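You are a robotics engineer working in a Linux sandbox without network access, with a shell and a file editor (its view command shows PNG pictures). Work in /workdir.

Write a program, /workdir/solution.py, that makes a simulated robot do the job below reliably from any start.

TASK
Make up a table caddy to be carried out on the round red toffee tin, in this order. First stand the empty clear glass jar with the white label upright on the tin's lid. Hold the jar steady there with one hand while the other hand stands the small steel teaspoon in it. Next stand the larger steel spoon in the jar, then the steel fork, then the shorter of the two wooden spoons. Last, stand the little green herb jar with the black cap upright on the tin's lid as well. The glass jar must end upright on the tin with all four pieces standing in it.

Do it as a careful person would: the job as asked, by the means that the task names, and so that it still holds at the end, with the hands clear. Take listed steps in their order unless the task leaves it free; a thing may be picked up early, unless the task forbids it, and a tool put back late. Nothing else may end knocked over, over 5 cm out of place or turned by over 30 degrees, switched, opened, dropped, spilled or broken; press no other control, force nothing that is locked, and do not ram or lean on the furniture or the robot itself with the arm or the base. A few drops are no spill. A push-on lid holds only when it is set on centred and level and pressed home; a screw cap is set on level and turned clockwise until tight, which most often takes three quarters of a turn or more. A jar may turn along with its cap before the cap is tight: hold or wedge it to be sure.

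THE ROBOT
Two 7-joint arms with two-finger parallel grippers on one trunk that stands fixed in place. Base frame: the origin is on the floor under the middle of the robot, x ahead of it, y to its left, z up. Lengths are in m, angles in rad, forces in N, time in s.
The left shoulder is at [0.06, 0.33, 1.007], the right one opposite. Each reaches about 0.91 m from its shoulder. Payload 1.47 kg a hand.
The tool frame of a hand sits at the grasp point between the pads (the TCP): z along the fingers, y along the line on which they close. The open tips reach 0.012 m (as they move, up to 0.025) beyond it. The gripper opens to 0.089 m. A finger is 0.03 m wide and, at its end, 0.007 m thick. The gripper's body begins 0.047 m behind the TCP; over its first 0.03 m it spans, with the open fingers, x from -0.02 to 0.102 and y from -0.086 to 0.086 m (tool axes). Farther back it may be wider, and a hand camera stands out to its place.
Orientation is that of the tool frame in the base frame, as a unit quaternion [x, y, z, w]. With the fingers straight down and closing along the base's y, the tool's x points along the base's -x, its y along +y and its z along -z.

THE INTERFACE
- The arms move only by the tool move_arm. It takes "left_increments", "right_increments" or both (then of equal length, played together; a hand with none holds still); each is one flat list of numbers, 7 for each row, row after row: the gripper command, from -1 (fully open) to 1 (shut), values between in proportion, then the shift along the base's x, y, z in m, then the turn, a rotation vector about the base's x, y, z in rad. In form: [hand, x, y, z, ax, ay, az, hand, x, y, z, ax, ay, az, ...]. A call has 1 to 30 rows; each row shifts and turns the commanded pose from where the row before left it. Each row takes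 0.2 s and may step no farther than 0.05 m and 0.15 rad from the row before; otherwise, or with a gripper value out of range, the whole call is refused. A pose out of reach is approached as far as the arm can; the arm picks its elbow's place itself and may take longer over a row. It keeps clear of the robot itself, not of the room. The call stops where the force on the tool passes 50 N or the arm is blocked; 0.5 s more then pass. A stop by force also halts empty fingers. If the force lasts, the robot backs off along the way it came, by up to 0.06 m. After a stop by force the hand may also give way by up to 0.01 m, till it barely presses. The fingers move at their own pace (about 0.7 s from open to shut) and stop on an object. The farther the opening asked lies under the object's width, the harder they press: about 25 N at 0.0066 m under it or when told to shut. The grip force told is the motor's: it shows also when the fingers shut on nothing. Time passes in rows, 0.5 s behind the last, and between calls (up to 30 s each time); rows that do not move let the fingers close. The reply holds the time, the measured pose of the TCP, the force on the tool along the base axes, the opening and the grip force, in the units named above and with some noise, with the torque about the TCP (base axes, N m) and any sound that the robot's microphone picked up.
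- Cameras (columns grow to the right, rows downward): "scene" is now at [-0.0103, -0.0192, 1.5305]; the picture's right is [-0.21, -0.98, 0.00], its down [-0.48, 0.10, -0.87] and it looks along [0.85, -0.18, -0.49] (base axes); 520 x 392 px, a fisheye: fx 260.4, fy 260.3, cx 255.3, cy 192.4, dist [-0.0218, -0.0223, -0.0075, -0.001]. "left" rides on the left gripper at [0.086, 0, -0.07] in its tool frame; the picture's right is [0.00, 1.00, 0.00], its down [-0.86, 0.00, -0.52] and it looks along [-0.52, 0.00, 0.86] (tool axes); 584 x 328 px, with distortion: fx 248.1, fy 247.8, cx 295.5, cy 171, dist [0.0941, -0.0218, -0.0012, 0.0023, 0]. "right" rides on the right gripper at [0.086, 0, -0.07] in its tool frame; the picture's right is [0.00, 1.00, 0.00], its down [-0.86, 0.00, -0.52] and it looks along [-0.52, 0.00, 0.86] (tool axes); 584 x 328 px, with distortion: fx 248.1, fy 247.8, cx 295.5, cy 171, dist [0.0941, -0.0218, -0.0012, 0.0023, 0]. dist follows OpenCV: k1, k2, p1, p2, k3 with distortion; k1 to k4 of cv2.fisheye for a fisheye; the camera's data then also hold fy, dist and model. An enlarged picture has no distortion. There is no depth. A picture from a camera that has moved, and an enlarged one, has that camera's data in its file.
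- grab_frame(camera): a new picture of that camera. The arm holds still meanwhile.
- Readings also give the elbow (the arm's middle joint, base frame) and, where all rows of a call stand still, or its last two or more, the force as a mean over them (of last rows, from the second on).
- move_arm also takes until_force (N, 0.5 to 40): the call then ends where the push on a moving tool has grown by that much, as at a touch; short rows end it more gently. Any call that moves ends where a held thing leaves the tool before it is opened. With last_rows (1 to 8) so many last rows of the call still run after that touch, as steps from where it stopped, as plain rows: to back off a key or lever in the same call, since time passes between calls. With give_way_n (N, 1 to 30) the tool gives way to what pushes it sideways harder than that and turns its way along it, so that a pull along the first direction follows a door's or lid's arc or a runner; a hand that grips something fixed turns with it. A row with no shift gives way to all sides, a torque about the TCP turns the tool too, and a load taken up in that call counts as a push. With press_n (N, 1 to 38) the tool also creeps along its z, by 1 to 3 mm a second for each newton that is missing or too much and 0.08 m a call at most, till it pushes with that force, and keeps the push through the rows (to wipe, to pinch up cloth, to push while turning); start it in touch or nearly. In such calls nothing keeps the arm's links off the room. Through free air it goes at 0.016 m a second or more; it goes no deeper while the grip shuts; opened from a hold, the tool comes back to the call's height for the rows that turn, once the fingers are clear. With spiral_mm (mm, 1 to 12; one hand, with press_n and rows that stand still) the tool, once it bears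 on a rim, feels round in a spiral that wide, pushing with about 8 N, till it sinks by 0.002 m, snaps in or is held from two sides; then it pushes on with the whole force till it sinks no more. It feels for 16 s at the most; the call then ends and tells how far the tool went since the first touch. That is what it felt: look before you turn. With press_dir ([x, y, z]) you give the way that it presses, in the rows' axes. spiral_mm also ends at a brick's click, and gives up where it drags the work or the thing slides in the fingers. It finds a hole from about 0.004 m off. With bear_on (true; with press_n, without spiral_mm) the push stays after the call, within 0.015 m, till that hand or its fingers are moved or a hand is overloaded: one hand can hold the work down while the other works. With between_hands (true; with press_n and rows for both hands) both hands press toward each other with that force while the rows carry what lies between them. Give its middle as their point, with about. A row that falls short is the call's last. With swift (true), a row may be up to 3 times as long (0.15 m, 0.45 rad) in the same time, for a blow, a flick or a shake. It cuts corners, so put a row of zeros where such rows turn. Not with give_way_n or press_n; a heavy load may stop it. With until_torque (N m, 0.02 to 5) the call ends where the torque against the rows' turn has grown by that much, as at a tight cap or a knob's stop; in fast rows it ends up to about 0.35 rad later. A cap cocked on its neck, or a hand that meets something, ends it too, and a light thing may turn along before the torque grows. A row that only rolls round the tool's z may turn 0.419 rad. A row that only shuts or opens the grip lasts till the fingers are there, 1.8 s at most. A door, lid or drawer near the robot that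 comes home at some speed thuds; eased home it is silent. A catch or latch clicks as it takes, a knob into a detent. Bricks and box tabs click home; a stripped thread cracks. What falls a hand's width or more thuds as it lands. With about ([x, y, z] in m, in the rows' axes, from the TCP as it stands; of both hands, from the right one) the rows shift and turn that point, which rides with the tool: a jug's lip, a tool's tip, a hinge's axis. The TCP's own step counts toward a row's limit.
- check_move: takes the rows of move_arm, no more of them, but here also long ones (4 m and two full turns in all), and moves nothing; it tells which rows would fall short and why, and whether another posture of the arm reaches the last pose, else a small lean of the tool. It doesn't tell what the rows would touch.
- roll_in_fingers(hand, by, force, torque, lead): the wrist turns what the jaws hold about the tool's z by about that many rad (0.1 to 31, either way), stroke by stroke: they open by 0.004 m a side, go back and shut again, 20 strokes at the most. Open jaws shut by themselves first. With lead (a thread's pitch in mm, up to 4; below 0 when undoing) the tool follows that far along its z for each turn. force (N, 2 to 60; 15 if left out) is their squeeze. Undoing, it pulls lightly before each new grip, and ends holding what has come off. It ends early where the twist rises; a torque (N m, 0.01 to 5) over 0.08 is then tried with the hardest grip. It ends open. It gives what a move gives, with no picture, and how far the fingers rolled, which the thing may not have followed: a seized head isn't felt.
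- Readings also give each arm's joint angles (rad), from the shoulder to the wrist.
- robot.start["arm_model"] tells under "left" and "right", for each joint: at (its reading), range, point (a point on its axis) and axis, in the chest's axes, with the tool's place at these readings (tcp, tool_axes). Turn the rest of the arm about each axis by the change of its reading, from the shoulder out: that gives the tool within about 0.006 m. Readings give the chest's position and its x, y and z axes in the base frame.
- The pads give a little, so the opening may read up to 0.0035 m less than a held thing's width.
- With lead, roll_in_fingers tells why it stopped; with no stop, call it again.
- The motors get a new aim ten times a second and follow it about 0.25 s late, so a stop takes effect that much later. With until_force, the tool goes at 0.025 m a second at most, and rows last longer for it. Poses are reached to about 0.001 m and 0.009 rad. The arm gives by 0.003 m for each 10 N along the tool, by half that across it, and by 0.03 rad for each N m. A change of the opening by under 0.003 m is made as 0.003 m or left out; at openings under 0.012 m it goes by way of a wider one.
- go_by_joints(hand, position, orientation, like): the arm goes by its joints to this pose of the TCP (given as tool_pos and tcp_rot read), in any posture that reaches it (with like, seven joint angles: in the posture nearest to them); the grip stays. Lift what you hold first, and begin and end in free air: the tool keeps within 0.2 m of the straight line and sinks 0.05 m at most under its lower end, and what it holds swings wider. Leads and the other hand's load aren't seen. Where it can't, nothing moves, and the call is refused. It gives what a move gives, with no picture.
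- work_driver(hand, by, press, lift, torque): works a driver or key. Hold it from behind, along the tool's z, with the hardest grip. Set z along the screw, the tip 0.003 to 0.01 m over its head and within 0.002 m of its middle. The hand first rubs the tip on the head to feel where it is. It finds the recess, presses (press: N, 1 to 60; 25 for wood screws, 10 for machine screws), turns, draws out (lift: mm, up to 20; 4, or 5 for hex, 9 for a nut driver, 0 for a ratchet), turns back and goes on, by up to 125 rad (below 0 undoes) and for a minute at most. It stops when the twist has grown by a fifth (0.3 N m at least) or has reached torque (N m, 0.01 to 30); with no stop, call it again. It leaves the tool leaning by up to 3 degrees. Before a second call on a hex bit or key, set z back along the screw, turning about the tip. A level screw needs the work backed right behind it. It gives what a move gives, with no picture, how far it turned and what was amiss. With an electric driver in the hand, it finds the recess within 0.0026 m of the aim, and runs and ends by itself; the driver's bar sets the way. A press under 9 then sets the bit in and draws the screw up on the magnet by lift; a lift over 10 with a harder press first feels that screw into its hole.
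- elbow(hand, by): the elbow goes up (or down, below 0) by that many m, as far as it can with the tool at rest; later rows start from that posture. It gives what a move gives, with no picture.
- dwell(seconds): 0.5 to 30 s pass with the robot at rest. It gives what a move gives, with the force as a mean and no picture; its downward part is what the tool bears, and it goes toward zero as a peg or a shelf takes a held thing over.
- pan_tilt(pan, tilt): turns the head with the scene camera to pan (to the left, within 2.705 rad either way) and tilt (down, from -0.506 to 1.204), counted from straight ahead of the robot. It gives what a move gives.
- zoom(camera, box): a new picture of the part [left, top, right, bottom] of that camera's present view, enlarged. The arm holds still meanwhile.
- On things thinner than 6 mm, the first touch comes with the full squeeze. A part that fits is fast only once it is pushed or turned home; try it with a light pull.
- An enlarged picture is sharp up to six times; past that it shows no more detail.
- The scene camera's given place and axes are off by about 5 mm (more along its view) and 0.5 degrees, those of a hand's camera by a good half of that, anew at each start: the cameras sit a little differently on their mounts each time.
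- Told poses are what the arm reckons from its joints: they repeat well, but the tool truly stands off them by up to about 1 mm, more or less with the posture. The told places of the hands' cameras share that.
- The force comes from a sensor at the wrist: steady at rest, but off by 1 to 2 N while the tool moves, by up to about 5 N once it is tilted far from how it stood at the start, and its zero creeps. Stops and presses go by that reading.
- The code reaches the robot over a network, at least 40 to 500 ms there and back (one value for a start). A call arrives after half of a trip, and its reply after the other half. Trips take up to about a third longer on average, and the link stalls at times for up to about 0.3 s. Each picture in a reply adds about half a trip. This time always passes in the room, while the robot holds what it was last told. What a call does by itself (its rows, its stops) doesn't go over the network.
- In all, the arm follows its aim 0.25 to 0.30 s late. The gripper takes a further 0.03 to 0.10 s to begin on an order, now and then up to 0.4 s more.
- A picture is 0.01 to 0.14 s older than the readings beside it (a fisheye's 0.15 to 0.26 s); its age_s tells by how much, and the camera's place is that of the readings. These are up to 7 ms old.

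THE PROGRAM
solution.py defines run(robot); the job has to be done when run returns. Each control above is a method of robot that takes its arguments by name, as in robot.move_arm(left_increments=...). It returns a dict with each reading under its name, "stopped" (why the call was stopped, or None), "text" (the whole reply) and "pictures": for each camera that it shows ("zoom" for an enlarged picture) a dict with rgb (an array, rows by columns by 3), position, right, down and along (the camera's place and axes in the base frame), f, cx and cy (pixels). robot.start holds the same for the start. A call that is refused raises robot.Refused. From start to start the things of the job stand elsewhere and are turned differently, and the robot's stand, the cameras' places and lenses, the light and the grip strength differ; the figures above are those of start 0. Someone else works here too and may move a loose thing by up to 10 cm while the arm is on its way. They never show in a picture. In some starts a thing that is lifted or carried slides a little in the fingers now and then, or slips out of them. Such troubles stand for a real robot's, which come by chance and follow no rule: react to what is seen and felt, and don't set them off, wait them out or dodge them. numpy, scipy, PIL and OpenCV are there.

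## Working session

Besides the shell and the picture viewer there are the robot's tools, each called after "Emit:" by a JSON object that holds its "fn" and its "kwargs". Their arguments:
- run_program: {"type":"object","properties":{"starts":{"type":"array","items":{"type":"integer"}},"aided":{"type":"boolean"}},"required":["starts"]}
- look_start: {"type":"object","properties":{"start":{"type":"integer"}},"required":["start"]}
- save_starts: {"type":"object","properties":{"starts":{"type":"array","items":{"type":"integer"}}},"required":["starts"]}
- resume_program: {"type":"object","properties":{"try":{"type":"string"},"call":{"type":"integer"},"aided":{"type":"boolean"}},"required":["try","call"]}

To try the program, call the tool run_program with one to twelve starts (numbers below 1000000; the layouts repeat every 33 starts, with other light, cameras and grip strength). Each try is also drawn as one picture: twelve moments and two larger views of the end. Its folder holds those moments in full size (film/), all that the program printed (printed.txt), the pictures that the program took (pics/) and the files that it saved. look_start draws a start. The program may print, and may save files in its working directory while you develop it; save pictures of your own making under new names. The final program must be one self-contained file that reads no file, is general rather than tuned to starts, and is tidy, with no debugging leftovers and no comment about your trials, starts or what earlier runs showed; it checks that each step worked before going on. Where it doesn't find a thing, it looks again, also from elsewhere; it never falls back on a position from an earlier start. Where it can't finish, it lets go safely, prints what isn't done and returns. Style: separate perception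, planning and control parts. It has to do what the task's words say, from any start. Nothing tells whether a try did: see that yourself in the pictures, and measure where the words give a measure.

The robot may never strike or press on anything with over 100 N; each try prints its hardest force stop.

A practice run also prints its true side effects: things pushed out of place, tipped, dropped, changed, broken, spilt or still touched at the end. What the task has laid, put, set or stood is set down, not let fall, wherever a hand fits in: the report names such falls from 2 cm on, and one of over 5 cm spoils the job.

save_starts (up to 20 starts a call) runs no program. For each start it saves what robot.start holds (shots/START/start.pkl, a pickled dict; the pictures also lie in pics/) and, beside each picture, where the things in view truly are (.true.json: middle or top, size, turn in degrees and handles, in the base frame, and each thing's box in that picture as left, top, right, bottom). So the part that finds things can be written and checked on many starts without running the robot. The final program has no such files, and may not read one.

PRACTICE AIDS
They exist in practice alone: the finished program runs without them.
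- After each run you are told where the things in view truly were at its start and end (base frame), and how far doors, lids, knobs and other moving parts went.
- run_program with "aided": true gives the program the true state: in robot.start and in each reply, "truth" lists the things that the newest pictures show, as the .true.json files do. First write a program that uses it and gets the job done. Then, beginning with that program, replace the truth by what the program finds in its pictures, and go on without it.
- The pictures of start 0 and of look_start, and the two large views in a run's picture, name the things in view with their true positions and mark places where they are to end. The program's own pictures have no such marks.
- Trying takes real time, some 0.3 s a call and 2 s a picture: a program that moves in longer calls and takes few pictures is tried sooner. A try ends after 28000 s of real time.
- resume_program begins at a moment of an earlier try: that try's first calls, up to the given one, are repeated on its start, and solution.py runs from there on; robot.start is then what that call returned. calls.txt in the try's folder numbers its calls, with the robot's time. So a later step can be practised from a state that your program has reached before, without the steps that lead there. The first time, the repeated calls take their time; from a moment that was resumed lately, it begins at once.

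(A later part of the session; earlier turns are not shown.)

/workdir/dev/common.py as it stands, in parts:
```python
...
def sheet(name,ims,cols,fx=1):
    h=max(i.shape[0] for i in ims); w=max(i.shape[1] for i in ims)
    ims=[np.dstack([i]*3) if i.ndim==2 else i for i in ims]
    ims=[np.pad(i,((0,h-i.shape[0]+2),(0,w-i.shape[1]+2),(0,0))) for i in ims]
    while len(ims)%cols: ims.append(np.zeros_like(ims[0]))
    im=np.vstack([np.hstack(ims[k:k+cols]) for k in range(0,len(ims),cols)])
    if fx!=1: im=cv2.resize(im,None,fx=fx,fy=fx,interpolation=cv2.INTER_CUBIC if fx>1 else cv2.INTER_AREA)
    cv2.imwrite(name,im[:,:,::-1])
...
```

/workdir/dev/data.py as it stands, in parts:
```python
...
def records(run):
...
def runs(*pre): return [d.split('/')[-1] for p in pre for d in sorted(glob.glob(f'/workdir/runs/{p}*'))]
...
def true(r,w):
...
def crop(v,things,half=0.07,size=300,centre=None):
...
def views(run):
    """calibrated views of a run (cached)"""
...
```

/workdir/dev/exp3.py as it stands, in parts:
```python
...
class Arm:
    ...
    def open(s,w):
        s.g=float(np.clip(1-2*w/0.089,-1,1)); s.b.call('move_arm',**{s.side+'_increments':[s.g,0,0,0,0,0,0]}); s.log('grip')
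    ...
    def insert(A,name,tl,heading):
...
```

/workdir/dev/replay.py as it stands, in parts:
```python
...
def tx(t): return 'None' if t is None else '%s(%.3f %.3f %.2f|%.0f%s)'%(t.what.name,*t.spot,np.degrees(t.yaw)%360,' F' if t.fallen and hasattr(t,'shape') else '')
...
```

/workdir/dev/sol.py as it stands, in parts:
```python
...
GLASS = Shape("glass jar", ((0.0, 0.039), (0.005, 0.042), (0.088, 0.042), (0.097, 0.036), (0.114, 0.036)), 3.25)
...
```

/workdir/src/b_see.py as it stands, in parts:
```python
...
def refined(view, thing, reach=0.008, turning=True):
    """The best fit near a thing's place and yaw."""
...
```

```bash
cd /workdir; cat src/d_control.py; echo ------; cat src/e_job.py
```

```text
# ======================================================================================
# Control
# ======================================================================================

EMPTY_GAP = 0.0015        # fingers that read less than this hold nothing


class Outcome(Enum):
    DONE = "arrived"
    TOUCHED = "met something"
    LOST = "lost its load"
    FAILED = "was stopped or fell short"


class Setback(Exception):
    """A step went wrong in a way that a fresh look and another go may mend."""


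class NoWay(Setback):
    """No route was found."""


class Link:
    """The robot's controls, and its newest readings."""

    def __init__(self, robot):
        self.robot, self.readings = robot, dict(robot.start)

    def call(self, control, **arguments):
        try:
            reply = getattr(self.robot, control)(**arguments)
        except self.robot.Refused as refusal:
            raise Setback(f"{control} was refused: {refusal}") from refusal
        self.readings.update(reply)
        return reply


class Arm:
    REST_JOINTS = np.array([0.0, -0.8, 0.0, 2.2, 0.0, 1.4, 0.0])

    def __init__(self, link, side):
        self.link, self.side = link, side
        self.sign = 1 if side == "left" else -1
        self.chain = Chain(link.readings, side)
        self.rest = Pose(np.array([0.33, self.sign * 0.42, WORKTOP + 0.24]), 0.0, 0.3)
        self.rest_joints = self.chain.solve(self.REST_JOINTS, self.rest, rounds=40)
        self.opening = FULL_OPENING
        self.trail = []           # the poses passed since it took its load; empty without a load
        self.way_out = None       # the shift that gets it out of a tight place
        self.clear_height = 0.0   # how high it then has to rise to be clear of a jar
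        self.pose = self.rest
        self.take_measured_pose()
        self.find_winding()

    def reading(self, name):
        return np.array(self.link.readings[f"{self.side}_{name}"], float)

    @property
    def joints(self):
        return self.reading("joint angles")

    @property
    def gap(self):
        return float(self.reading("finger_gap"))

    @property
    def measured_axes(self):
        return Rotation.from_quat(self.reading("tcp_rot")).as_matrix()

    @property
    def is_parked(self):
        return self.miss(self.rest) < 0.012 and np.abs(self.joints - self.rest_joints).max() < 0.45

    def take_measured_pose(self):
        _, across, fingers = self.measured_axes.T
        azimuth = nearest_angle(np.arctan2(across[0], -across[1]), self.pose.azimuth)
        self.pose = Pose(self.reading("tool_pos"), azimuth, np.arctan2(fingers @ heading(azimuth), -fingers[2]))

    def find_winding(self):
        """Count the azimuth so that turning back to zero unwinds the wrist."""
        def strain(pose):
            joints = self.chain.follow(self.joints, [pose, self.rest])
            return np.inf if joints is None else np.abs(joints - self.rest_joints).max()

        turned = [replace(self.pose, azimuth=self.pose.azimuth + turns * 2 * np.pi) for turns in (0, -1, 1)]
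        self.pose = min(turned, key=strain)

    def send(self, rows, **options):
        grip = float(np.clip(1 - 2 * self.opening / FULL_OPENING, -1, 1))
        numbers = [float(number) for row in rows for number in (grip, *row)]
        return self.link.call("move_arm", **{f"{self.side}_increments": numbers}, **options)["stopped"]

    def set_opening(self, opening):
        if opening != self.opening:
            self.opening, self.trail = opening, []
            self.send([np.zeros(6)])

    def move(self, *route, step=ROW_STEP, **options):
        """Go through the poses; the options are those of move_arm."""
        poses = steps_along([self.pose, *route], step)
        if np.linalg.norm(turn_between(self.measured_axes, self.pose.axes)) > 0.02:
            poses.insert(0, self.pose)
        for first in range(0, len(poses), 30):
            outcome = self.run_rows(poses[first:first + 30], options)
            if outcome is not Outcome.DONE:
                return outcome
        return Outcome.DONE

    def rows_through(self, poses):
        point, axes, rows = self.reading("tool_pos"), self.measured_axes, []
        for pose in poses:
            turn = turn_between(axes, pose.axes)
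            turn *= min(1.0, 0.148 / max(np.linalg.norm(turn), 1e-9))
            rows.append(np.r_[pose.point - point, turn])
            point, axes = pose.point, Rotation.from_rotvec(turn).as_matrix() @ axes
        return rows

    def run_rows(self, poses, options):
        stopped = self.send(self.rows_through(poses), **options) or ""
        nearest = int(np.argmin([self.miss(pose) for pose in poses]))
        self.pose, outcome = poses[nearest], Outcome.DONE
        if stopped:
            outcome = Outcome.TOUCHED if "as much as was asked" in stopped else Outcome.FAILED
        elif np.linalg.norm(self.reading("tool_pos") - poses[-1].point) > 0.006 or self.miss(poses[-1]) > 0.012:
            outcome = Outcome.FAILED
        else:
            self.pose = poses[-1]
        if outcome is not Outcome.DONE:
            self.take_measured_pose()
        if self.trail and ("left the tool" in stopped or self.gap < EMPTY_GAP):
            self.trail, outcome = [], Outcome.LOST
        elif self.trail:
            self.trail += [*poses[:nearest], self.pose]
        return outcome

    def miss(self, pose):
        """How far the hand is from a pose; a turn counts as at a hand's breadth from the TCP."""
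        return float(np.linalg.norm(pose.point - self.reading("tool_pos"))
                     + 0.1 * np.linalg.norm(self.measured_axes - pose.axes))

    def go(self, *route, **options):
        """A move that has to arrive."""
        outcome = self.move(*route, **options)
        if outcome is not Outcome.DONE:
            raise Setback(f"the {self.side} hand {outcome.value}")

    def creep(self, *route):
        """A slow move among things that has to arrive without a touch."""
        self.go(*route, step=0.02, until_force=5.0)

    def feel(self, *route, force=3.0):
        """A slow move that ends at the first touch; tells whether there was one."""
        outcome = self.move(*route, step=0.02, until_force=force)
        if outcome in (Outcome.LOST, Outcome.FAILED):
            raise Setback(f"the {self.side} hand {outcome.value}")
        return outcome is Outcome.TOUCHED

    def take(self, least, most, what):
        """Shut the fingers on a thing of a known width."""
        opening = self.opening
        self.set_opening(0.0)
        if not least <= self.gap <= most:
            self.set_opening(opening)
            raise Setback(f"the fingers did not close on the {what}")
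        self.trail = [self.pose]

    def let_go(self):
        self.set_opening(min(self.gap + 0.018, FULL_OPENING))

    def put_back(self):
        """Take the load back the way it came and set it down by touch."""
        start, way = self.trail[0], self.trail[:0:-1]
        if any(pose.point[2] > start.point[2] + 0.003 for pose in way):
            self.way_out = None
            self.move(*(pose.at(max(pose.point[2], start.point[2] + CARRY_GAP)) for pose in way), step=0.02)
        if self.trail and len(way):
            self.move(self.pose.at(min(self.pose.point[2], start.point[2]) - 0.01), step=0.02, until_force=5.0)
        self.let_go()

    def park(self):
        """Put down any load, rise clear of the things and take up the rest posture."""
        if self.trail:
            self.put_back()
        if self.way_out is not None:
            self.move(self.pose.moved(self.way_out), step=0.012)
            self.way_out = None
        if self.miss(self.rest) > 0.012:
            height, self.clear_height = max(TRAVEL, self.clear_height), 0.0
            if self.pose.point[2] < height - 0.005:
                self.move(self.pose.at(height), step=0.02)
            self.move(*plan_return(self))
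        if not self.is_parked:
            self.link.call("go_by_joints", hand=self.side, position=self.rest.point.tolist(),
                           orientation=Rotation.from_matrix(self.rest.axes).as_quat().tolist(),
                           like=self.rest_joints.tolist())
            self.pose = self.rest
            self.take_measured_pose()
------


# ======================================================================================
# The job
# ======================================================================================

STEPS = (GLASS, *KINDS, HERB)
TRIES_A_STEP, MOST_ROUNDS = 10, 45
LOOK_HEIGHT = WORKTOP + 0.36
NEAR_LOOKOUTS = ((0.66, -0.15), (0.52, -0.16), (0.5, 0.22))
FAR_LOOKOUTS = ((0.68, -0.34), (0.48, -0.38), (0.42, -0.12), (0.5, 0.02), (0.48, 0.36))


class Caddy:
    """Each round looks at the worktop afresh and takes the first step that is not done."""

    def __init__(self, robot):
        self.link = Link(robot)
        self.left, self.right = Arm(self.link, "left"), Arm(self.link, "right")
        self.sight = Sight(self.link)
        self.things = {}          # where each thing was last seen, by its shape or kind
        self.seen = set()         # those that were seen in this round
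        self.in_jar = []          # the pieces that stand in the jar
        self.jar_view = None      # the last round's close-up of the jar on the lid
        self.carried = None       # the piece that was picked up in the last round
        self.signs = set()        # what speaks for its being in the jar
        self.tries, self.holds, self.slid = [], {step: [] for step in STEPS}, set()

    # ---------------------------------------------------------------- what is known

    def others(self, what):
        return [thing for other, thing in self.things.items() if other is not what]

    def vessels_seen(self, but=None):
        return [thing for thing in self.others(but) if isinstance(thing, Vessel) and thing.what in self.seen]

    def posts(self, without=None):
        """All known things but one, as obstacles."""
        posts = [entry for thing in self.others(without) for entry in posts_of(thing)]
        return posts + (contents_posts(self.things[GLASS], self.in_jar) if self.in_jar else [])

    def note(self, thing):
        if thing is not None:
            self.things[thing.what] = thing
            self.seen.add(thing.what)

    def is_done(self, step):
        if isinstance(step, Kind):
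            return step in self.in_jar
        if not {TIN, step} <= self.seen or not stands_on(self.things[step], self.things[TIN]):
            return False
        return step is HERB or bool(self.in_jar) or apart(self.things[GLASS].spot, glass_seat(self.things[TIN])) < 0.016

    def arms_for(self, spot):
        """The arm on that side of the tin, and the other one."""
        middle = self.things[TIN].spot[1] if TIN in self.things else 0.0
        return (self.left, self.right) if spot[1] > middle + 0.04 else (self.right, self.left)

    def planned(self, purpose, planner, arm, *arguments):
        """A plan from where the arm is, or else from its rest posture."""
        plan = planner(arm, *arguments)
        if plan is None and not arm.is_parked:
            arm.park()
            plan = planner(arm, *arguments)
        if plan is None:
            raise NoWay(f"there is no way to {purpose}")
        return plan

    # ---------------------------------------------------------------- looking

    def survey(self):
        """Take stock with the head while both hands are out of the way."""
        self.sight.scan()
        self.seen, known_tin = set(), self.things.get(TIN)
        for shape in (TIN, SALT, HERB):
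            self.note(self.sight.vessel(shape, self.vessels_seen(), fallen=shape in self.tries))
        if known_tin and agree(known_tin, self.things[TIN], 0.006):
            self.things[TIN] = known_tin
        glass = self.things.get(GLASS)
        if glass and glass.spot[2] == LID and not glass.fallen:
            self.jar_view = self.sight.close_up(glass.on_axis(0.09), 0.17, self.jar_view)
            fit = refined(self.jar_view, glass, 0.02, turning=False)
            if fit.rating > -0.4 and agree(fit.thing, glass, 0.007):
                self.note(glass)
            if self.carried and newly_in_jar(self.jar_view, self.carried, glass) > 0.42:
                self.add_sign(self.carried, "shows in the jar")
        self.carried = None

    def add_sign(self, kind, sign):
        """A piece counts as standing in the jar once two things speak for it."""
        self.signs.add(sign)
        if len(self.signs) >= 2:
            self.in_jar.append(kind)
            self.things.pop(kind, None)
            self.signs = set()

    def go_over(self, arm, spot, height):
        """Bring the hand's camera to over a spot, with the other hand out of the way."""
        (self.left if arm is self.right else self.right).park()
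        arm.set_opening(FULL_OPENING)
        arm.go(*self.planned("look from above", plan_look, arm, spot, height, self.posts()).reach)

    def look_from(self, lookouts):
        for spot in lookouts:
            arm, _ = self.arms_for(spot)
            with suppress(NoWay):
                self.go_over(arm, spot, LOOK_HEIGHT)
                self.sight.look_with(arm)

    def find(self, what):
        """Look with the hands' cameras: where the thing was last seen, then from ever more lookouts."""
        last = [self.things[what].spot] if what in self.things else []
        for stage, lookouts in enumerate((last, NEAR_LOOKOUTS, FAR_LOOKOUTS)):
            if what in self.seen or not len(lookouts):
                continue
            self.look_from(lookouts)
            if isinstance(what, Shape):
                self.note(self.sight.vessel(what, self.vessels_seen(what), fallen=stage == 2 or what in self.tries))
            if isinstance(what, Kind) or not any(kind in self.things for kind in KINDS):
                lying = {kind: self.things.get(kind) for kind in KINDS if kind not in self.in_jar}
                for piece in self.sight.pieces(what, lying, self.vessels_seen(), anywhere=stage > 0):
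                    self.note(piece)
        return what in self.seen

    def look_closely(self, arm, what, from_above=False):
        """The thing as the hand's camera sees it now, close to where it was."""
        thing = self.sight.close_look(arm, self.things[what], self.vessels_seen(what), from_above)
        if thing is None:
            raise Setback(f"the {what.name} is not where it was seen")
        return thing

    def look_down_on(self, arm, shape):
        jar = self.things[shape]
        self.go_over(arm, jar.spot, max(jar.hull()[:, 2].max() + 0.2, LOOK_HEIGHT))
        self.note(self.look_closely(arm, shape, from_above=True))

    def check_tin(self, *arms):
        """An arm may hide the tin from the head, so its own camera looks too."""
        tin = self.things[TIN]
        if any(has_moved(view, tin) for view in [self.sight.close_up(tin.on_axis(0.1), 0.17), *map(self.sight.hand_view, arms)]):
            raise Setback("the tin has moved")

    def align_head(self):
        """Let a hand see the tin too, and take its word for where that is."""
        tin = self.things[TIN]
        self.go_over(self.right, tin.spot, LOOK_HEIGHT)
        truly = self.look_closely(self.right, TIN)
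        self.right.park()
        self.check_tin()
        self.sight.align_head(tin.on_axis(TIN.height), truly.on_axis(TIN.height))
        self.note(truly)

    # ---------------------------------------------------------------- the jars

    def correction(self, arm, shape):
        """How far a last look on the way in moves the grip. The glass jar all but fills the jaws, and
        its place is known better from above, so for it that look only tells whether it is still there."""
        shift = self.look_closely(arm, shape).spot - self.things[shape].spot
        return shift * (shape is not GLASS)

    def stand_jar(self, arm, shape, seat, bearings):
        """Grip the jar, bring it to over its seat and lower it till it meets the lid."""
        if self.things[shape].period:
            self.look_down_on(arm, shape)
        plan = self.planned(f"the {shape.name}", plan_jar, arm, self.things[shape], seat, bearings,
                            self.posts(shape), self.holds[shape])
        high, hover, grip = plan.reach
        self.holds[shape].append(grip)
        arm.set_opening(jar_opening(shape))
        arm.go(high)
        arm.go(hover, step=0.02)
        shift = self.correction(arm, shape)
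        arm.clear_height = hover.point[2] + 0.015
        arm.creep(hover.moved(shift), grip.moved(shift))
        arm.take(2 * shape.radius - 0.005, 2 * shape.radius + 0.004, shape.name)
        arm.go(arm.pose.moved(0.015 * UP), plan.carry[0].moved(shift), *plan.carry[1:-2], step=0.022)
        arm.way_out = -0.07 * heading(plan.carry[-1].azimuth) if shape is HERB else None
        arm.go(*plan.carry[-2:], step=0.022)
        self.check_tin(arm)
        if not arm.feel(arm.pose.moved(-(CARRY_GAP + 0.012) * UP), force=4.0):
            raise Setback(f"the {shape.name} did not meet the lid")
        arm.let_go()
        arm.clear_height = LID + shape.height + 0.045
        self.things[shape] = Vessel(shape, seat, arm.pose.azimuth)

    def stand_glass(self):
        arm, _ = self.arms_for(self.things[GLASS].spot)
        self.stand_jar(arm, GLASS, glass_seat(self.things[TIN]), -arm.sign * deg([0, 12, 24, 85, 100]))

    def stand_herb(self):
        arm, _ = self.arms_for(self.things[HERB].spot)
        glass = self.things[GLASS]
        seat = herb_seat(self.things[TIN], glass, arm.sign)
        self.stand_jar(arm, HERB, seat, azimuth_of(glass.spot - seat) + deg([0, 15, -15]))

    # ---------------------------------------------------------------- the cutlery

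    def steady_glass(self, arm):
        self.look_down_on(arm, GLASS)
        arm.park()
        high, back, grip = self.planned("steady the glass jar", plan_steadying, arm, self.things[GLASS]).reach
        arm.go(high, back)
        self.look_closely(arm, GLASS)
        arm.way_out = -0.09 * heading(grip.azimuth)
        arm.creep(grip)
        arm.take(2 * GLASS.radius - 0.005, 2 * GLASS.radius + 0.004, GLASS.name)

    def hover_over(self, arm, kind, plan):
        """Go to over the piece, look at it once more, and give the hover and grip poses for it."""
        arm.set_opening(PINCH_OPENING)
        arm.go(plan.reach[0])
        arm.creep(plan.reach[1])
        self.note(self.look_closely(arm, kind))
        return plan.pinch.reach(self.things[kind], arm.pose.azimuth)

    def slide_into_the_open(self, arm, kind):
        is_free = self.sight.open_worktop(self.vessels_seen())
        plan = self.planned(f"the {kind.name}", plan_slide, arm, self.things[kind], self.posts(kind), is_free)
        hover, press = self.hover_over(arm, kind, plan)
        arm.set_opening(0.0)
        if not arm.feel(hover, press.moved(-0.004 * UP)) or arm.pose.point[2] > press.point[2] + 0.022:
            raise Setback(f"the finger did not come down on the {kind.name}")
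        shift = plan.carry[0].point - plan.reach[-1].point
        arm.move(arm.pose.moved(shift), step=0.008, press_n=4.0)
        self.things[kind] = shifted(self.things[kind], shift)

    def pick_up_piece(self, arm, kind, plan):
        hover, grip = self.hover_over(arm, kind, plan)
        self.holds[kind].append(plan.pinch)
        if not arm.feel(hover, grip.moved(-0.006 * UP)) or arm.pose.point[2] > grip.point[2] + 0.01:
            raise Setback(f"the fingers did not get down beside the {kind.name}")
        arm.take(EMPTY_GAP, 0.016, kind.name)
        self.carried, self.signs = kind, set()
        arm.go(arm.pose.moved(0.015 * UP), arm.pose.at(TRAVEL), step=0.02)
        return plan.pinch.held_spine(self.things[kind])

    def measure_held_piece(self, arm, kind, spine, way):
        """Show the piece to the head from two sides, to learn how it now sits in the fingers."""
        middle, view, poses = self.things[GLASS].on_axis(0.2) + [0.0, arm.sign * 0.04, 0.0], None, []
        for route in (way[:-1], way[-1:]):
            arm.go(*route)
            view = self.sight.close_up(middle, 0.17, view)
            poses.append(arm.pose)
        rating, spine = fit_held(view, poses, kind, spine)
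        if rating < 0.35:
            raise Setback(f"the {kind.name} is not to be seen in the fingers")
        return spine

    def lower_into_jar(self, arm, kind, spine):
        """Feel down to the jar's floor, at another place if something is in the way."""
        azimuth = arm.pose.azimuth
        for aside in (0.0, 0.01, -0.01):
            entry = entry_poses(self.things[GLASS], azimuth, spine, aside)
            arm.go(entry[0], step=0.015)
            arm.way_out = -0.05 * heading(azimuth) + 0.02 * UP
            arm.feel(*entry[1:])
            if arm.pose.to_base(spine[0])[2] < LID + 0.03:
                return
        raise Setback(f"the {kind.name} did not go down to the jar's floor")

    def stand_piece(self, kind):
        arm, other = self.arms_for(self.things[kind].spot)
        other.park()
        if kind is TEASPOON:
            arm.park()
        try:
            plan = self.planned(f"the {kind.name}", plan_piece, arm, self.things[kind], self.things[GLASS],
                                self.posts(kind), 0.001 if kind in self.slid else 0.005, self.holds[kind])
        except NoWay:
            self.slid.add(kind)
            self.slide_into_the_open(arm, kind)
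            return
        if kind is TEASPOON:
            self.steady_glass(other)
        spine = self.pick_up_piece(arm, kind, plan)
        self.lower_into_jar(arm, kind, self.measure_held_piece(arm, kind, spine, plan.carry[1:]))
        arm.let_go()
        self.add_sign(kind, "was let go on the jar's floor")

    # ---------------------------------------------------------------- the whole

    def clear_hands(self):
        """The hand that steadies the jar lets go last."""
        for arm in sorted((self.left, self.right), key=lambda arm: len(arm.trail) == 1):
            arm.park()

    def take_step(self, step):
        if isinstance(step, Kind) and not self.find(step):
            self.add_sign(step, "lies nowhere")
            if not self.is_done(step):
                raise Setback(f"the {step.name} is not to be seen")
        elif isinstance(step, Kind):
            self.stand_piece(step)
        elif step not in self.seen:
            raise Setback(f"the {step.name} is not to be seen")
        elif step is GLASS:
            self.stand_glass()
        else:
            self.stand_herb()

    def play_round(self):
        """Tells whether there is more to be done, and hope of doing it."""
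        self.clear_hands()
        self.survey()
        if not self.find(TIN):
            raise Setback("the toffee tin is not to be seen")
        if self.sight.head_error is None:
            self.align_head()
            return True
        self.find(GLASS)
        self.find(HERB)
        step = next((step for step in STEPS if not self.is_done(step)), None)
        upset = step is GLASS and GLASS in self.seen and self.in_jar
        if step is None or upset or self.tries.count(step) >= TRIES_A_STEP:
            return False
        self.tries.append(step)
        self.take_step(step)
        return True

    def make(self):
        self.sight.turn_head()
        for _ in range(MOST_ROUNDS):
            try:
                if not self.play_round():
                    break
            except Setback as setback:
                print(f"Setback: {setback}.")
        with suppress(Setback):
            self.clear_hands()
        undone = [step.name for step in STEPS if not self.is_done(step)]
        print(f"Not in place: {', '.join(undone)}." if undone else "The caddy is made up.")


def run(robot):
    Caddy(robot).make()
```

```bash
cd /workdir/dev; cat build.sh lg.py replay.py data.py common.py logger.py ed.py; ls /workdir; ls /workdir/tries 2>/dev/null | tail -20
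```

```text
#!/bin/bash
cd /workdir
see=$(ls src/b_*.py)
case $1 in
 aid) cat src/a_head.py $see dev/aid.py src/c_plan.py src/d_control.py src/e_job.py dev/logger.py > solution.py;;
 exp) cat src/a_head.py $see dev/aid.py src/c_plan.py src/d_control.py src/e_job.py $2 dev/logger.py > solution.py;;
 real) cat src/a_head.py $see src/c_plan.py src/d_control.py src/e_job.py $2 dev/logger.py > solution.py;;
 log) cat src/a_head.py $see src/c_plan.py src/d_control.py src/e_job.py dev/logger.py > solution.py;;
 final) cat src/a_head.py $see src/c_plan.py src/d_control.py src/e_job.py > solution.py;;
esac
python3 -m py_compile solution.py && cp solution.py dev/sol.py
import sys,json,glob,numpy as np
from scipy.spatial.transform import Rotation as R
def log(run): return [json.loads(l) for l in open(glob.glob(f'/workdir/runs/{run}*')[0]+'/log.jsonl')]
def pose(d,h):
    M=R.from_quat(d[h+'_tcp_rot']).as_matrix(); az=np.arctan2(M[0,1],-M[1,1]); l=np.arctan2(M[:2,2]@[np.cos(az),np.sin(az)],-M[2,2])
    return '%s(%.3f %.3f %.3f|%4.0f %2.0f) g%.1f F%s'%(h[0].upper(),*d[h+'_tool_pos'],np.degrees(az),np.degrees(l),d[h+'_finger_gap']*1e3,np.round(d[h+'_force']).astype(int).tolist())
def shots(run):
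    """calls with pictures: (log entry, picture path, last readings)"""
    d=glob.glob(f'/workdir/runs/{run}*')[0]; P=[f[:-4] for f in sorted(glob.glob(d+'/pics/*.png'),key=lambda f:int(f.split('/')[-1].split('_')[0])) if not f.split('/')[-1].startswith('000_')]
    out=[]; last={}; L=log(run)
    for e in L:
        if 'left_tool_pos' in e: last=e
        if e['n'] and e['pics']: out.append((e,last))
    P=P[len(P)-len(out):]
    return [(e,p,l) for (e,l),p in zip(out,P)]
def fn(e): return [s.split(':')[0] for s in e['stack']]
if __name__=='__main__':
    L=log(sys.argv[1]); a,b=int(sys.argv[2]),int(sys.argv[3]); names=sys.argv[4:]
    for d in L[a:b]:
        st=[s for s in d['stack'] if s.split(':')[0] not in('f','call','send','run_rows','move','attempt','make','run','<module>','_run')][:3]
        s='%d %s %s'%(d['n'],d['call'][:6],'<'.join(x.split(':')[0][:9] if i<len(st)-1 else x for i,x in enumerate(st[:2])))
        if 'left_tool_pos' in d and d['call']!='pan_tilt':
            hs=[h for h in('left','right') if h+'_increments' in d['args'] or d['args'].get('hand')==h]
            s+=' t%.0f '%d['clock']+' '.join(pose(d,h) for h in hs)+(' STOP '+d['stopped'][:28] if d.get('stopped') else '')+(' '+str(d['heard'])[:30] if d['heard'] else '')
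        for t in d.get('truth',[]):
            if t['name'] in names and 'centre' in t and d['pics']: s+=' [%s %s %.0f]'%(t['name'][:5],np.round(t['centre'],3).tolist(),t['yaw'])
        print(s)
"""replay a logged run through a program: python3 replay.py RUN [own|cur] -> import and use"""
import sys,glob,importlib.util,json,pickle,numpy as np
from common import *
from lg import log,shots,fn
class End(Exception): pass
class Replay:
    class Refused(Exception): pass
    def __init__(s,run,stop=None,hook=None):
        s.L=log(run); s.P={e['n']:p for e,p,l in shots(run)}; s.n=0; s.stop=stop; s.hook=hook
        s.start=dict(s.L[0]); k=int(run.split('start')[1])
        if 'arm_model' not in s.start: s.start['arm_model']=start(k if k<36 else k%33)['arm_model']
    def __getattr__(s,name):
        def f(**k):
            s.n+=1
            if s.n>=len(s.L) or (s.stop and s.n>s.stop): raise End()
            e=dict(s.L[s.n])
            if e['call']!=name: raise End(f'diverged at {s.n}: {name} vs {e["call"]}')
            e['pictures']={e['pics'][0]:load(s.P[s.n])} if e['pics'] else {}
            if s.hook: s.hook(s.n)
            return e
        return f
def module(run=None):
    path=glob.glob(f'/workdir/runs/{run}*')[0]+'/solution.py' if run else '/workdir/dev/sol.py'
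    spec=importlib.util.spec_from_file_location('prog',path); m=importlib.util.module_from_spec(spec); sys.modules['prog']=m; spec.loader.exec_module(m); return m
def tx(t): return 'None' if t is None else '%s(%.3f %.3f %.2f|%.0f%s)'%(t.what.name,*t.spot,np.degrees(t.yaw)%360,' F' if t.fallen and hasattr(t,'shape') else '')
def play(run,stop=None,own=True,verbose=True,m=None):
    m=m or module(run if own else None); r=Replay(run,stop); C=m.Caddy(r)
    if verbose:
        s0=m.search
        def search(*a,**k):
            f=s0(*a,**k); print('   n',r.n,'search',tx(f.thing),'%.1f'%f.rating); return f
        m.search=search
    try: C.make()
    except End as e: print('end',r.n,e)
    return m,C,r
if __name__=='__main__':
    play(sys.argv[1],int(sys.argv[2]) if len(sys.argv)>2 else None)
"""all logged pictures as pinhole pictures with the truth known at that time"""
import sys,glob,pickle,os
from common import *
from lg import *
def pinhole(p):
    if p.get('dist') is None or p.get('model')=='fisheye': return p
    K=np.array([[p['f'],0,p['cx']],[0,p['fy'],p['cy']],[0,0,1]]); K2=np.array([[255.9,0,296.8],[0,255.9,169.8],[0,0,1]])
    m=cv2.initUndistortRectifyMap(K,np.array(p['dist'],float),None,K2,(584,327),cv2.CV_32FC2)[0]
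    return dict(p,rgb=cv2.remap(p['rgb'],m,None,cv2.INTER_CUBIC,borderMode=cv2.BORDER_REPLICATE),f=255.9,fy=255.9,cx=296.8,cy=169.8,dist=None)
def records(run):
    out=[]; T={}; byn={e['n']:(p,l) for e,p,l in shots(run)}
    for e in log(run):
        seen=set()
        for t in e.get('truth',[]):
            if 'centre' in t: T[t['name']]=t; seen.add(t['name'])
            elif 'top' in t: T[t['name']+' top']=t
        if e['n'] in byn:
            p,l=byn[e['n']]; out.append(dict(run=run,n=e['n'],cam=e['args']['camera'],box=e['args'].get('box'),path=p,fn=fn(e),T=dict(T),seen=seen,last={k:v for k,v in l.items() if k!='truth'}))
    return out
def pic(r): return pinhole(load(r['path']))
def runs(*pre): return [d.split('/')[-1] for p in pre for d in sorted(glob.glob(f'/workdir/runs/{p}*'))]
def allrec(*pre): return [r for run in runs(*pre) for r in records(run)]
import sol
from sol import *
NAMES={TIN:'tin of toffees',GLASS:'glass jar',HERB:'spice jar',SALT:'salt canister',**{k:k.name for k in KINDS}}
def true(r,w):
    t=r['T'].get(NAMES[w])
    if not t and w is SALT and 'salt lid' not in r['T']: t=dict(centre=np.array(truth(int(r['run'].split('start')[1])%33)['short wooden spoon']['centre'])+[0.288,-0.262,0],foot_top_z=[0.91],yaw=0)
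    if not t and w is SALT and 'salt lid' in r['T']: t=dict(r['T']['salt lid'],foot_top_z=[0.91])
    if not t: return None
    z=t['foot_top_z'][0]; spot=at_height(t['centre'],WORKTOP if z<0.96 else LID); yaw=deg(t['yaw'])
    if z>0.92 and not (abs(z-LID)<0.002 and isinstance(w,Shape)): return None
    if isinstance(w,Kind): return Piece(w,spot,yaw+(np.pi/2 if w.wooden else 0))
    if t.get('tilt',0)>60: return Vessel(w,spot,azimuth_of(np.array(t['centre'])-r['T']['glass jar top']['top']) if w is GLASS else yaw,True)
    return Vessel(w,spot,yaw)
def crop(v,things,half=0.07,size=300,centre=None):
    c=centre if centre is not None else things[0].spot+(things[0].shape.height/2*UP if isinstance(things[0],Vessel) else 0)
    uv=v.project(c); h=half*v.focal/v.to_camera(c)[2]; k=size/2/h
    im=cv2.warpAffine(v.rgb,np.float32([[k,0,size/2-k*uv[0]],[0,k,size/2-k*uv[1]]]),(size,size),flags=cv2.INTER_CUBIC)
    im=np.clip(im.astype(float)*120/max(np.percentile(im,70),20),0,255).astype(np.uint8)
    for t,col in zip(things,((0,255,255),(255,0,255),(255,255,0))):
        for nm,pt in parts_of(v,t,60).items():
            if nm in ('outline','rim','handle edge','head edge'):
                for p in v.project(pt[:,0]): cv2.circle(im,tuple(int(x) for x in np.round(((p-uv)*k+size/2)*16)),14,col,-1,cv2.LINE_AA,4)
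    return im
def tool(r):
    l=r['last']; s=r['cam']; return np.array(l[s+'_tool_pos']),Rotation.from_quat(l[s+'_tcp_rot']).as_matrix(),l[s+'_finger_gap']
def views(run):
    """calibrated views of a run (cached)"""
    f=f'/tmp/views/{run}.pkl'; os.makedirs('/tmp/views',exist_ok=True)
    if not os.path.exists(f):
        V=views0(run); head=None
        for r,v in V:
            if r['cam']=='scene' and head is None:
                t=true(r,TIN); g=best_of(sightings([v],t,[t.spot])).thing; a,b=[(x.spot+0.078*UP-v.place)/np.linalg.norm(x.spot+0.078*UP-v.place) for x in (g,t)]
                head=Rotation.from_rotvec(np.cross(a,b)).as_matrix()
            if r['cam']=='scene': v.axes=v.axes@head.T
            elif not r['box']: v.visible[:,:4]=v.visible[:,-6:]=v.visible[:3]=v.visible[-3:]=0
        pickle.dump([(r,v.place,v.axes,v.visible.astype(bool)) for r,v in V],open(f,'wb'))
    out=[]
    for r,p,A,vis in pickle.load(open(f,'rb')):
        v=View(pic(r)); v.place,v.axes,v.visible=p,A,vis.astype(np.float32); out.append((r,v))
        if r['cam']=='scene': v.box=r['box']; v.earlier=next(w for q,w in out if q['cam']=='scene' and q['box']==r['box'])
    return out
def views0(run):
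    C={'left':HandCamera(),'right':HandCamera()}; out=[]; R=records(run)
    for r in R:
        if r['cam']=='scene':
            if r['box']: out.append((r,View(pic(r))))
        elif r['box'] and r['box'][0]>0:
            v=View(pic(r)); c=C[r['cam']]; v.place=v.place+tool(r)[1]@c.OFFSETS[c.evidence.argmax()]; out.append((r,v))
        else:
            c=C[r['cam']]; out.append((r,c.view(pic(r),*tool(r)))); r['off']=c.OFFSETS[c.evidence.argmax()]; r['ev']=c.evidence.max()
    return out
import json,pickle,glob,numpy as np
def truth(s):
    d={}
    for c in ('scene','right','left'):
        for t in json.load(open(f'/workdir/shots/{s}/pics/000_{c}.true.json'))['things']:
            if 'centre' in t: d[t['name']]=t
    return d
def start(s): return pickle.load(open(f'/workdir/shots/{s}/start.pkl','rb'))
import cv2
from base import View
def load(path):
    p=json.load(open(path+'.json')); p['rgb']=cv2.imread(path+'.png')[:,:,::-1].copy(); return p
def ortho(v,c,half,z,res,hy=None):
    hy=hy or half
    xs=np.arange(half,-half,-res); ys=np.arange(hy,-hy,-res)
    X,Y=np.meshgrid(xs+c[0],ys+c[1],indexing='ij')
    uv=v.project(np.stack([X,Y,np.full_like(X,z)],-1)).astype(np.float32)
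    return cv2.remap(v.rgb,uv[...,0],uv[...,1],cv2.INTER_LINEAR)
def show(name,*ims,fx=1):
    h=max(i.shape[0] for i in ims)
    ims=[np.dstack([i]*3) if i.ndim==2 else i for i in ims]
    im=np.hstack([np.pad(i,((0,h-i.shape[0]),(0,2),(0,0))) for i in ims])
    if fx!=1: im=cv2.resize(im,None,fx=fx,fy=fx,interpolation=cv2.INTER_CUBIC if fx>1 else cv2.INTER_AREA)
    cv2.imwrite(name,im[:,:,::-1])
def sheet(name,ims,cols,fx=1):
    h=max(i.shape[0] for i in ims); w=max(i.shape[1] for i in ims)
    ims=[np.dstack([i]*3) if i.ndim==2 else i for i in ims]
    ims=[np.pad(i,((0,h-i.shape[0]+2),(0,w-i.shape[1]+2),(0,0))) for i in ims]
    while len(ims)%cols: ims.append(np.zeros_like(ims[0]))
    im=np.vstack([np.hstack(ims[k:k+cols]) for k in range(0,len(ims),cols)])
    if fx!=1: im=cv2.resize(im,None,fx=fx,fy=fx,interpolation=cv2.INTER_CUBIC if fx>1 else cv2.INTER_AREA)
    cv2.imwrite(name,im[:,:,::-1])
def pics(run):
    d=glob.glob(f'/workdir/runs/{run}*')[0]
    return [f[:-4] for f in sorted(glob.glob(d+'/pics/*.png'))]


class _Logged:
    def __init__(s,robot):
        s._r=robot; s.start=robot.start; s.Refused=robot.Refused; s._f=open('log.jsonl','w'); s._n=0; s._put('start',{},robot.start)
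    def _put(s,name,k,r):
        import json,sys,time
        f=sys._getframe(2); st=[]
        while f: st.append(f.f_code.co_name+':'+str(f.f_lineno)); f=f.f_back
        d={a:b for a,b in r.items() if a not in('pictures','text')}
        d.update(n=s._n,call=name,args={a:(len(b)//7 if a.endswith('increments') else b) for a,b in k.items()},stack=st,pics=list(r.get('pictures',{})),heard=[l for l in r.get('text','').split('\n') if 'heard' in l],cpu=time.process_time())
        s._f.write(json.dumps(d,default=lambda o:o.tolist())+'\n'); s._f.flush(); s._n+=1
    def __getattr__(s,name):
        def f(**k):
            r=getattr(s._r,name)(**k); s._put(name,k,r); return r
        return f
_run=run
def run(robot): _run(_Logged(robot))
def sub(path,old,new):
    path='/workdir/src/'+path; s=open(path).read(); assert s.count(old)==1,(path,old,s.count(old)); open(path,'w').write(s.replace(old,new))
def between(path,a,b,new):
    path='/workdir/src/'+path; s=open(path).read(); i=s.index(a); j=s.index(b,i) if b else len(s); open(path,'w').write(s[:i]+new+s[j:])
__pycache__
dev
pics
runs
shots
solution.py
src
start0
```

```bash
cd /workdir/dev; cat ev.py feat.py fake.py
```

```text
"""local search for pieces with the head's views and one hand view; prints true and false ratings"""
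import os; os.environ['OMP_NUM_THREADS']='1'; os.environ['OPENBLAS_NUM_THREADS']='1'
from data import *
from replay import tx
import time,multiprocessing as mp
cv2.setNumThreads(1)
def same(t,f,tol=0.014): return t is not None and apart(t.spot,f.spot)<tol and abs(nearest_angle(f.yaw-t.yaw,0))<0.2
def cases(run,kinds,near=0.13):
    heads=[]; done=set(); last=-9
    for r,v in views(run):
        if r['cam']=='scene':
            if 'scan' in r['fn'] or (run<'012' and 'survey' in r['fn']): heads=(heads if r['n']==last+1 else [])+[v]; last=r['n']
            continue
        if (r['box'] and r['box'][0]>0) or v.axes[2,2]>-0.99 or v.place[2]<1.2: continue
        T={w:true(r,w) for w in NAMES}; T={w:t for w,t in T.items() if t is not None}
        for k in kinds:
            if k in T and apart(T[k].spot,v.place)<near:
                key=(k.name,*np.round(T[k].spot,2),*np.round(v.place[:2]/0.04),len(heads) and bool(T[GLASS].spot[2]>0.95) if GLASS in T else 0)
                if key not in done: done.add(key); yield r,k,T,heads[:2],v
def job(run):
    out=[]
    for r,k,T,heads,v in cases(run,[k for k in KINDS if k.name[:2] in sys.argv[1].split(',')]):
        others=[t for w,t in T.items() if w is not k and not(w is GLASS and t.spot[2]<0.95)]; t=T[k]; t0=time.time()
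        vs=leaving_out(heads+[v],others,t.spot); A=list(t.spot+[0.02,0.03,0]+level_grid(0.11,0.11))
        C=[f for f in sightings(vs,Piece(k,t.spot,0),A)]; rank=next((i for i,f in enumerate(C) if same(t,f.thing)),-1); C=[f for f in C if not clashes(f.thing,others)]
        F=best_of(f for f in C if not (apart(t.spot,f.thing.spot)<0.03 and abs(nearest_angle(f.thing.yaw-t.yaw,0))<0.3))
        out.append((k.name,run,r['n'],rank,confirmed(vs,t).rating,best_of(f for f in C if same(t,f.thing)).rating,F.rating,tx(F.thing),tx(t),time.time()-t0))
    return out
if __name__=='__main__':
    with mp.Pool(2) as p: O=sum(p.map(job,runs(*sys.argv[2:]),1),[])
    for k in dict.fromkeys(o[0] for o in O):
        L=[o for o in O if o[0]==k]; print(k,len(L),'t%.1f'%np.mean([o[-1] for o in L]),'ranks',np.bincount([o[3]+1 for o in L]),'true',np.round(sorted(o[4] for o in L)[:8],1),'false',np.round(sorted(-o[6] for o in L)[:8],1))
        for o in sorted(L,key=lambda o:o[5]-o[6])[:7]: print('   ',o[1],o[2],'rank',o[3],'%.1f %.1f F %.1f'%o[4:7],o[7][-22:],o[8][-22:])
"""features of true and hard false candidates"""
import sys
from ev import *
def halves(kind,count=120):
    def lines(spans,points,share=1.0,margin=0.0):
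        along=np.array([np.linspace(*s,count//points) for s in spans]); half,h=kind.profile(along)
        return segments(*(l for side in(-1,1) for l in np.stack([kind.length/2-along,side*(share*half+margin),h],-1)))
    a,e=kind.neck,kind.length; m=(a+e)/2; t=(e-a)/3
    return {'h1':lines([(a,a+t)],12),'h2':lines([(a+t,a+2*t)],12),'h3':lines([(a+2*t,e)],12),'c1':lines([(a,a+t)],12,0.4),'c2':lines([(a+t,a+2*t)],12,0.4),'c3':lines([(a+2*t,e)],12,0.4),
      'foot':lines([(0.002,0.016)],10,0.6),'tail':lines([(e-0.016,e-0.002)],10,0.6),'past foot':lines([(-0.02,-0.005)],10),'past tail':lines([(e+0.005,e+0.02)],10)}
LAY=(faint_edges,edges,busy,odd,off_worktop,changed)
def feats(v,t):
    P={**parts_of(v,t,120),**{k:t.to_base(p) for k,p in halves(t.kind).items()}}; out={}
    for k,p in P.items():
        for L in LAY+(cluttered,):
            if L is changed and v.earlier is None: continue
            m,vis=means_along(v,p,L,np.zeros((1,3)),0.0006)[:,0]; out[k,L.__name__]=(m,vis)
    return out
def job(run):
    out=[]
    for r,k,T,heads,v in cases(run,[TEASPOON,SPOON]):
        others=[t for w,t in T.items() if w is not k and not(w is GLASS and t.spot[2]<0.95)]; t=T[k]
        vs=leaving_out(heads+[v],others,t.spot)
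        if refined(vs[-1],t).rating<1.8 and run=='011_start38': continue
        A=list(t.spot+[0.02,0.03,0]+level_grid(0.11,0.11))
        C=[f.thing for f in sightings(vs,Piece(k,t.spot,0),A)]+[f.thing for f in sightings(vs[-1:],Piece(k,t.spot,0),A)]
        bowl=at_height(t.spine(0.023 if k is TEASPOON else 0.031),t.spot[2]); d=apart(bowl,t.spot)
        swung=[Piece(k,bowl-d*heading(y),y) for y in t.yaw+np.arange(3,60)*0.1]
        C+=[confirmed(vs,p).thing for p in sorted(swung,key=lambda p:-sum(ratings(w,[p],level_grid(0.004,0.002),0.001,60).max() for w in vs))[:8]]
        keep=[]
        for c in C:
            if not clashes(c,others) and not(apart(t.spot,c.spot)<0.03 and abs(nearest_angle(c.yaw-t.yaw,0))<0.3) and not any(same(x,c,0.008) for x in keep): keep.append(c)
        for c in [t]+keep:
            fs=[]
            for w in telling(vs,c.spot,0.05):
                f=refined(w,c); fs.append(('head' if w.box is not None else 'hand',f.rating,feats(w,f.thing)))
            out.append(dict(case=(run,r['n'],k.name),true=c is t,tx=tx(c),views=fs))
    return out
if __name__=='__main__':
    with mp.Pool(2) as p: O=sum(p.map(job,runs('011','012','014','015'),1),[])
    pickle.dump(O,open('/tmp/feat.pkl','wb')); print(len(O),sum(o['true'] for o in O))
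"""kinematic stand-in for the robot: checks planning on all layouts offline"""
import sys,time
from common import *
import sol
from sol import *
from data import true
class Fake:
    class Refused(Exception): pass
    def __init__(s,n):
        s.start=start(n); s.T=truth(n)
        salt=np.array(s.T['short wooden spoon']['centre'])-[0.39,0.2,0.916]; s.off=salt
        s.T['salt canister']={'name':'salt canister','centre':(np.array([0.678,-0.062,0.981])+salt).tolist(),'yaw':0,'foot_top_z':[0.91,1.05]}
        s.start['truth']=list(s.T.values())
def setup(n):
    F=Fake(n); c=Caddy(F); S=c.sight
    for a in (c.left,c.right): a.pose=a.rest; c.link.readings[a.side+'_joint angles']=a.rest_joints
    c.things={w:true(dict(T=F.T),w) for w in (TIN,SALT,*STEPS)}
    def is_free(P):
        x,y=(P-F.off)[:,:2].T; return bool(np.all((x>0.37)&(y>-0.215)&(y<0.45)&(x<np.where(y<-0.12,0.76,0.57))))
    S.is_free=is_free; return F,c,S
def at(c,a,pose):
    q=a.chain.follow(a.rest_joints,[a.rest,pose]); a.pose=pose; c.link.readings[a.side+'_joint angles']=q
D=np.degrees
def plans(n):
    F,c,S=setup(n); T=c.things; out=[]; R=c.right
    o=F.off; pot=[post(np.array([0.85,-0.175,0.91])+o,0.058,0.18),post(np.array([0.745,-0.047,0.91])+o,0.04,0.128)]+[post(np.array([0.81,-0.146,0.91])+o+t*heading(deg(-114)),0.008,0.3) for t in np.linspace(-0.034,0.034,7)]
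    seat=glass_seat(T[TIN]); t0=time.time(); at(c,R,camera_over(T[GLASS].spot,0.36))
    p=plan_jar(R,T[GLASS],seat,deg([0,12,24,85,100]),c.posts(GLASS),[])
    if p: g=p.reach[-1]; out.append('gl %.0f>%.0f l%.0f h%.0f r%.0f pot%.0f v%d'%(D(g.azimuth),D(p.carry[-1].azimuth),D(g.lean),(g.point[2]-0.91)*1e3,1e3*route_room(p.reach,FULL_OPENING,c.posts(GLASS)),1e3*route_room(p.reach+p.carry,FULL_OPENING,pot),len(p.carry)))
    else: out.append('glass NONE')
    T[GLASS]=Vessel(GLASS,seat,p.carry[-1].azimuth if p else 0); at(c,R,R.rest)
    if not plan_steadying(c.left,T[GLASS]): out.append('NOHOLD')
    for k in KINDS:
        pc=T[k]; a=c.arms_for(pc.spot)[0]; at(c,a,a.rest); lk=plan_look(a,pc.spot,LOOK_HEIGHT,c.posts())
        if lk is None: out.append('NOLOOK')
        elif lk.merit<0.018: out.append('look%.0f'%(1e3*lk.reach[-1].point[2]))
        if k is not TEASPOON and lk: at(c,a,lk.reach[-1])
        p=plan_piece(a,pc,T[GLASS],c.posts(k),0.005,[]); txt=k.name[:2]
        if p is None:
            sl=plan_slide(a,pc,c.posts(k),S.is_free)
            if sl:
                sh=sl.carry[0].point-sl.reach[-1].point; pc=T[k]=shifted(pc,sh); txt+='>%.0f,%.0f'%(sh[0]*1e3,sh[1]*1e3); p=plan_piece(a,pc,T[GLASS],c.posts(k),0.001,[])
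            else: txt+=' NOSLIDE'
        out.append(txt+(' NONE' if p is None else '%s%s m%.0f'%('',' L%.0f'%(100*p.pinch.lean) if p.pinch.lean else '',p.merit*1e3+12)))
        del T[k]; c.in_jar.append(k)
    at(c,R,R.rest); seat=herb_seat(T[TIN],T[GLASS],-1)
    p=plan_jar(R,T[HERB],seat,azimuth_of(T[GLASS].spot-seat)+deg([0,15,-15]),c.posts(HERB),[])
    out.append('he '+('NONE' if p is None else '%.0f>%.0f l%.0f h%.0f m%.0f'%(D(p.reach[-1].azimuth),D(p.carry[-1].azimuth),D(p.carry[-1].lean),(p.reach[-1].point[2]-0.91)*1e3,p.merit*1e3)))
    print(n,'|'.join(out),'%.0fs'%(time.time()-t0))
if __name__=='__main__':
    for n in (map(int,sys.argv[1:]) if sys.argv[1:] else range(33)): plans(n)
```

```bash
cd /workdir/dev; cat > /tmp/a.py <<'E'
import sys; sys.path.insert(0,'/workdir/dev')
from data import *
from replay import tx
for run in ('015_start72','015_start13'):
    print(run, open(f'/workdir/runs/{run}/printed.txt').read()[:900])
    for r in records(run):
        if 'close_look' in r['fn'] and ('steady_glass' in r['fn'] or 'stand_jar' in r['fn']): print(r['n'],r['cam'],r['box'],[f for f in r['fn'] if f in('look_down_on','steady_glass','correction','stand_glass','stand_herb')],tx(true(r,GLASS)))
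E
python3 /tmp/a.py
```

```text
015_start72 Setback: the glass jar is not where it was seen.
Setback: the glass jar is not where it was seen.
Setback: the glass jar is not where it was seen.
Setback: the glass jar is not where it was seen.
Setback: the glass jar is not where it was seen.
Setback: the glass jar is not where it was seen.
Setback: the glass jar is not where it was seen.
Setback: the glass jar is not where it was seen.
Setback: the glass jar is not where it was seen.
Not in place: teaspoon, spoon, fork, short wooden spoon, herb jar.

23 right [146, 82, 438, 246] ['look_down_on', 'stand_glass'] glass jar(0.666 -0.227 0.91|201)
26 right [0, 0, 584, 328] ['correction', 'stand_glass'] glass jar(0.666 -0.227 0.91|201)
60 left [146, 82, 438, 246] ['look_down_on', 'steady_glass'] glass jar(0.495 -0.055 0.99|201)
63 left [0, 0, 584, 328] ['steady_glass'] glass jar(0.495 -0.055 0.99|201)
73 left [146, 82, 438, 246] ['look_down_on', 'steady_glass'] glass jar(0.495 -0.055 0.99|201)
76 left [0, 0, 584, 328] ['steady_glass'] glass jar(0.495 -0.055 0.99|201)
86 left [146, 82, 438, 246] ['look_down_on', 'steady_glass'] glass jar(0.495 -0.055 0.99|201)
89 left [0, 0, 584, 328] ['steady_glass'] glass jar(0.495 -0.055 0.99|201)
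99 left [146, 82, 438, 246] ['look_down_on', 'steady_glass'] glass jar(0.495 -0.055 0.99|201)
103 left [0, 0, 584, 328] ['steady_glass'] glass jar(0.495 -0.055 0.99|201)
113 left [146, 82, 438, 246] ['look_down_on', 'steady_glass'] glass jar(0.495 -0.055 0.99|201)
116 left [0, 0, 584, 328] ['steady_glass'] glass jar(0.495 -0.055 0.99|201)
126 left [146, 82, 438, 246] ['look_down_on', 'steady_glass'] glass jar(0.495 -0.055 0.99|201)
129 left [0, 0, 584, 328] ['steady_glass'] glass jar(0.495 -0.055 0.99|201)
139 left [146, 82, 438, 246] ['look_down_on', 'steady_glass'] glass jar(0.495 -0.055 0.99|201)
142 left [0, 0, 584, 328] ['steady_glass'] glass jar(0.495 -0.055 0.99|201)
152 left [146, 82, 438, 246] ['look_down_on', 'steady_glass'] glass jar(0.495 -0.055 0.99|201)
155 left [0, 0, 584, 328] ['steady_glass'] glass jar(0.495 -0.055 0.99|201)
165 left [146, 82, 438, 246] ['look_down_on', 'steady_glass'] glass jar(0.495 -0.055 0.99|201)
168 left [0, 0, 584, 328] ['steady_glass'] glass jar(0.495 -0.055 0.99|201)
015_start13 Setback: the glass jar is not where it was seen.
Setback: the glass jar is not where it was seen.
Setback: the glass jar is not where it was seen.
Setback: the glass jar is not where it was seen.
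Setback: the right hand was stopped or fell short.
The caddy is made up.

22 right [146, 82, 438, 246] ['look_down_on', 'stand_glass'] glass jar(0.709 -0.115 0.91|358)
25 right [0, 0, 584, 328] ['correction', 'stand_glass'] glass jar(0.709 -0.115 0.91|358)
60 left [146, 82, 438, 246] ['look_down_on', 'steady_glass'] glass jar(0.492 0.047 0.99|354)
63 left [0, 0, 584, 328] ['steady_glass'] glass jar(0.492 0.047 0.99|354)
73 left [146, 82, 438, 246] ['look_down_on', 'steady_glass'] glass jar(0.492 0.047 0.99|354)
76 left [0, 0, 584, 328] ['steady_glass'] glass jar(0.492 0.047 0.99|354)
86 left [146, 82, 438, 246] ['look_down_on', 'steady_glass'] glass jar(0.492 0.047 0.99|354)
89 left [0, 0, 584, 328] ['steady_glass'] glass jar(0.492 0.047 0.99|354)
99 left [146, 82, 438, 246] ['look_down_on', 'steady_glass'] glass jar(0.492 0.047 0.99|354)
102 left [0, 0, 584, 328] ['steady_glass'] glass jar(0.492 0.047 0.99|354)
112 left [146, 82, 438, 246] ['look_down_on', 'steady_glass'] glass jar(0.492 0.047 0.99|354)
115 left [0, 0, 584, 328] ['steady_glass'] glass jar(0.492 0.047 0.99|354)
219 right [0, 0, 584, 328] ['correction', 'stand_herb'] glass jar(0.510 0.042 0.99|354)
229 right [0, 0, 584, 328] ['correction', 'stand_herb'] glass jar(0.510 0.042 0.99|354)
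```

```bash
cd /workdir/dev; cat > /tmp/a.py <<'E'
import sys; sys.path.insert(0,'/workdir/dev')
from data import *
from replay import tx
ims=[]
for run in runs('012','014','015','011'):
    done=0
    for r,v in views(run):
        if 'close_look' in r['fn'] and 'steady_glass' in r['fn'] and 'look_down_on' not in r['fn'] and done<1:
            t=true(r,GLASS); done+=1
            if t is None: continue
            f=refined(v,t,0.02,False); g=refined(v,t,0.002,False)
            print(run,r['n'],tx(t),'best %.1f'%f.rating,np.round((f.thing.spot-t.spot)[:2]*1e3),'at true %.1f'%g.rating)
            ims.append(crop(v,[t,f.thing],0.09,300))
sheet('/tmp/s.png',ims,4)
E
python3 /tmp/a.py
```

```text
012_start3 62 glass jar(0.492 -0.004 0.99|266) best 1.3 [-5. -8.] at true 1.3
014_start70 125 glass jar(0.493 -0.004 0.99|171) best 1.4 [ -3. -10.] at true 0.9
015_start11 125 glass jar(0.519 -0.079 0.99|104) best 4.5 [ 5. -6.] at true 4.5
015_start13 63 glass jar(0.492 0.047 0.99|354) best 0.7 [  8. -20.] at true -0.9
015_start19 64 glass jar(0.543 -0.003 0.99|102) best 5.2 [-4.  1.] at true 5.2
015_start72 63 glass jar(0.495 -0.055 0.99|201) best -0.1 [ 3. -3.] at true -0.1
```

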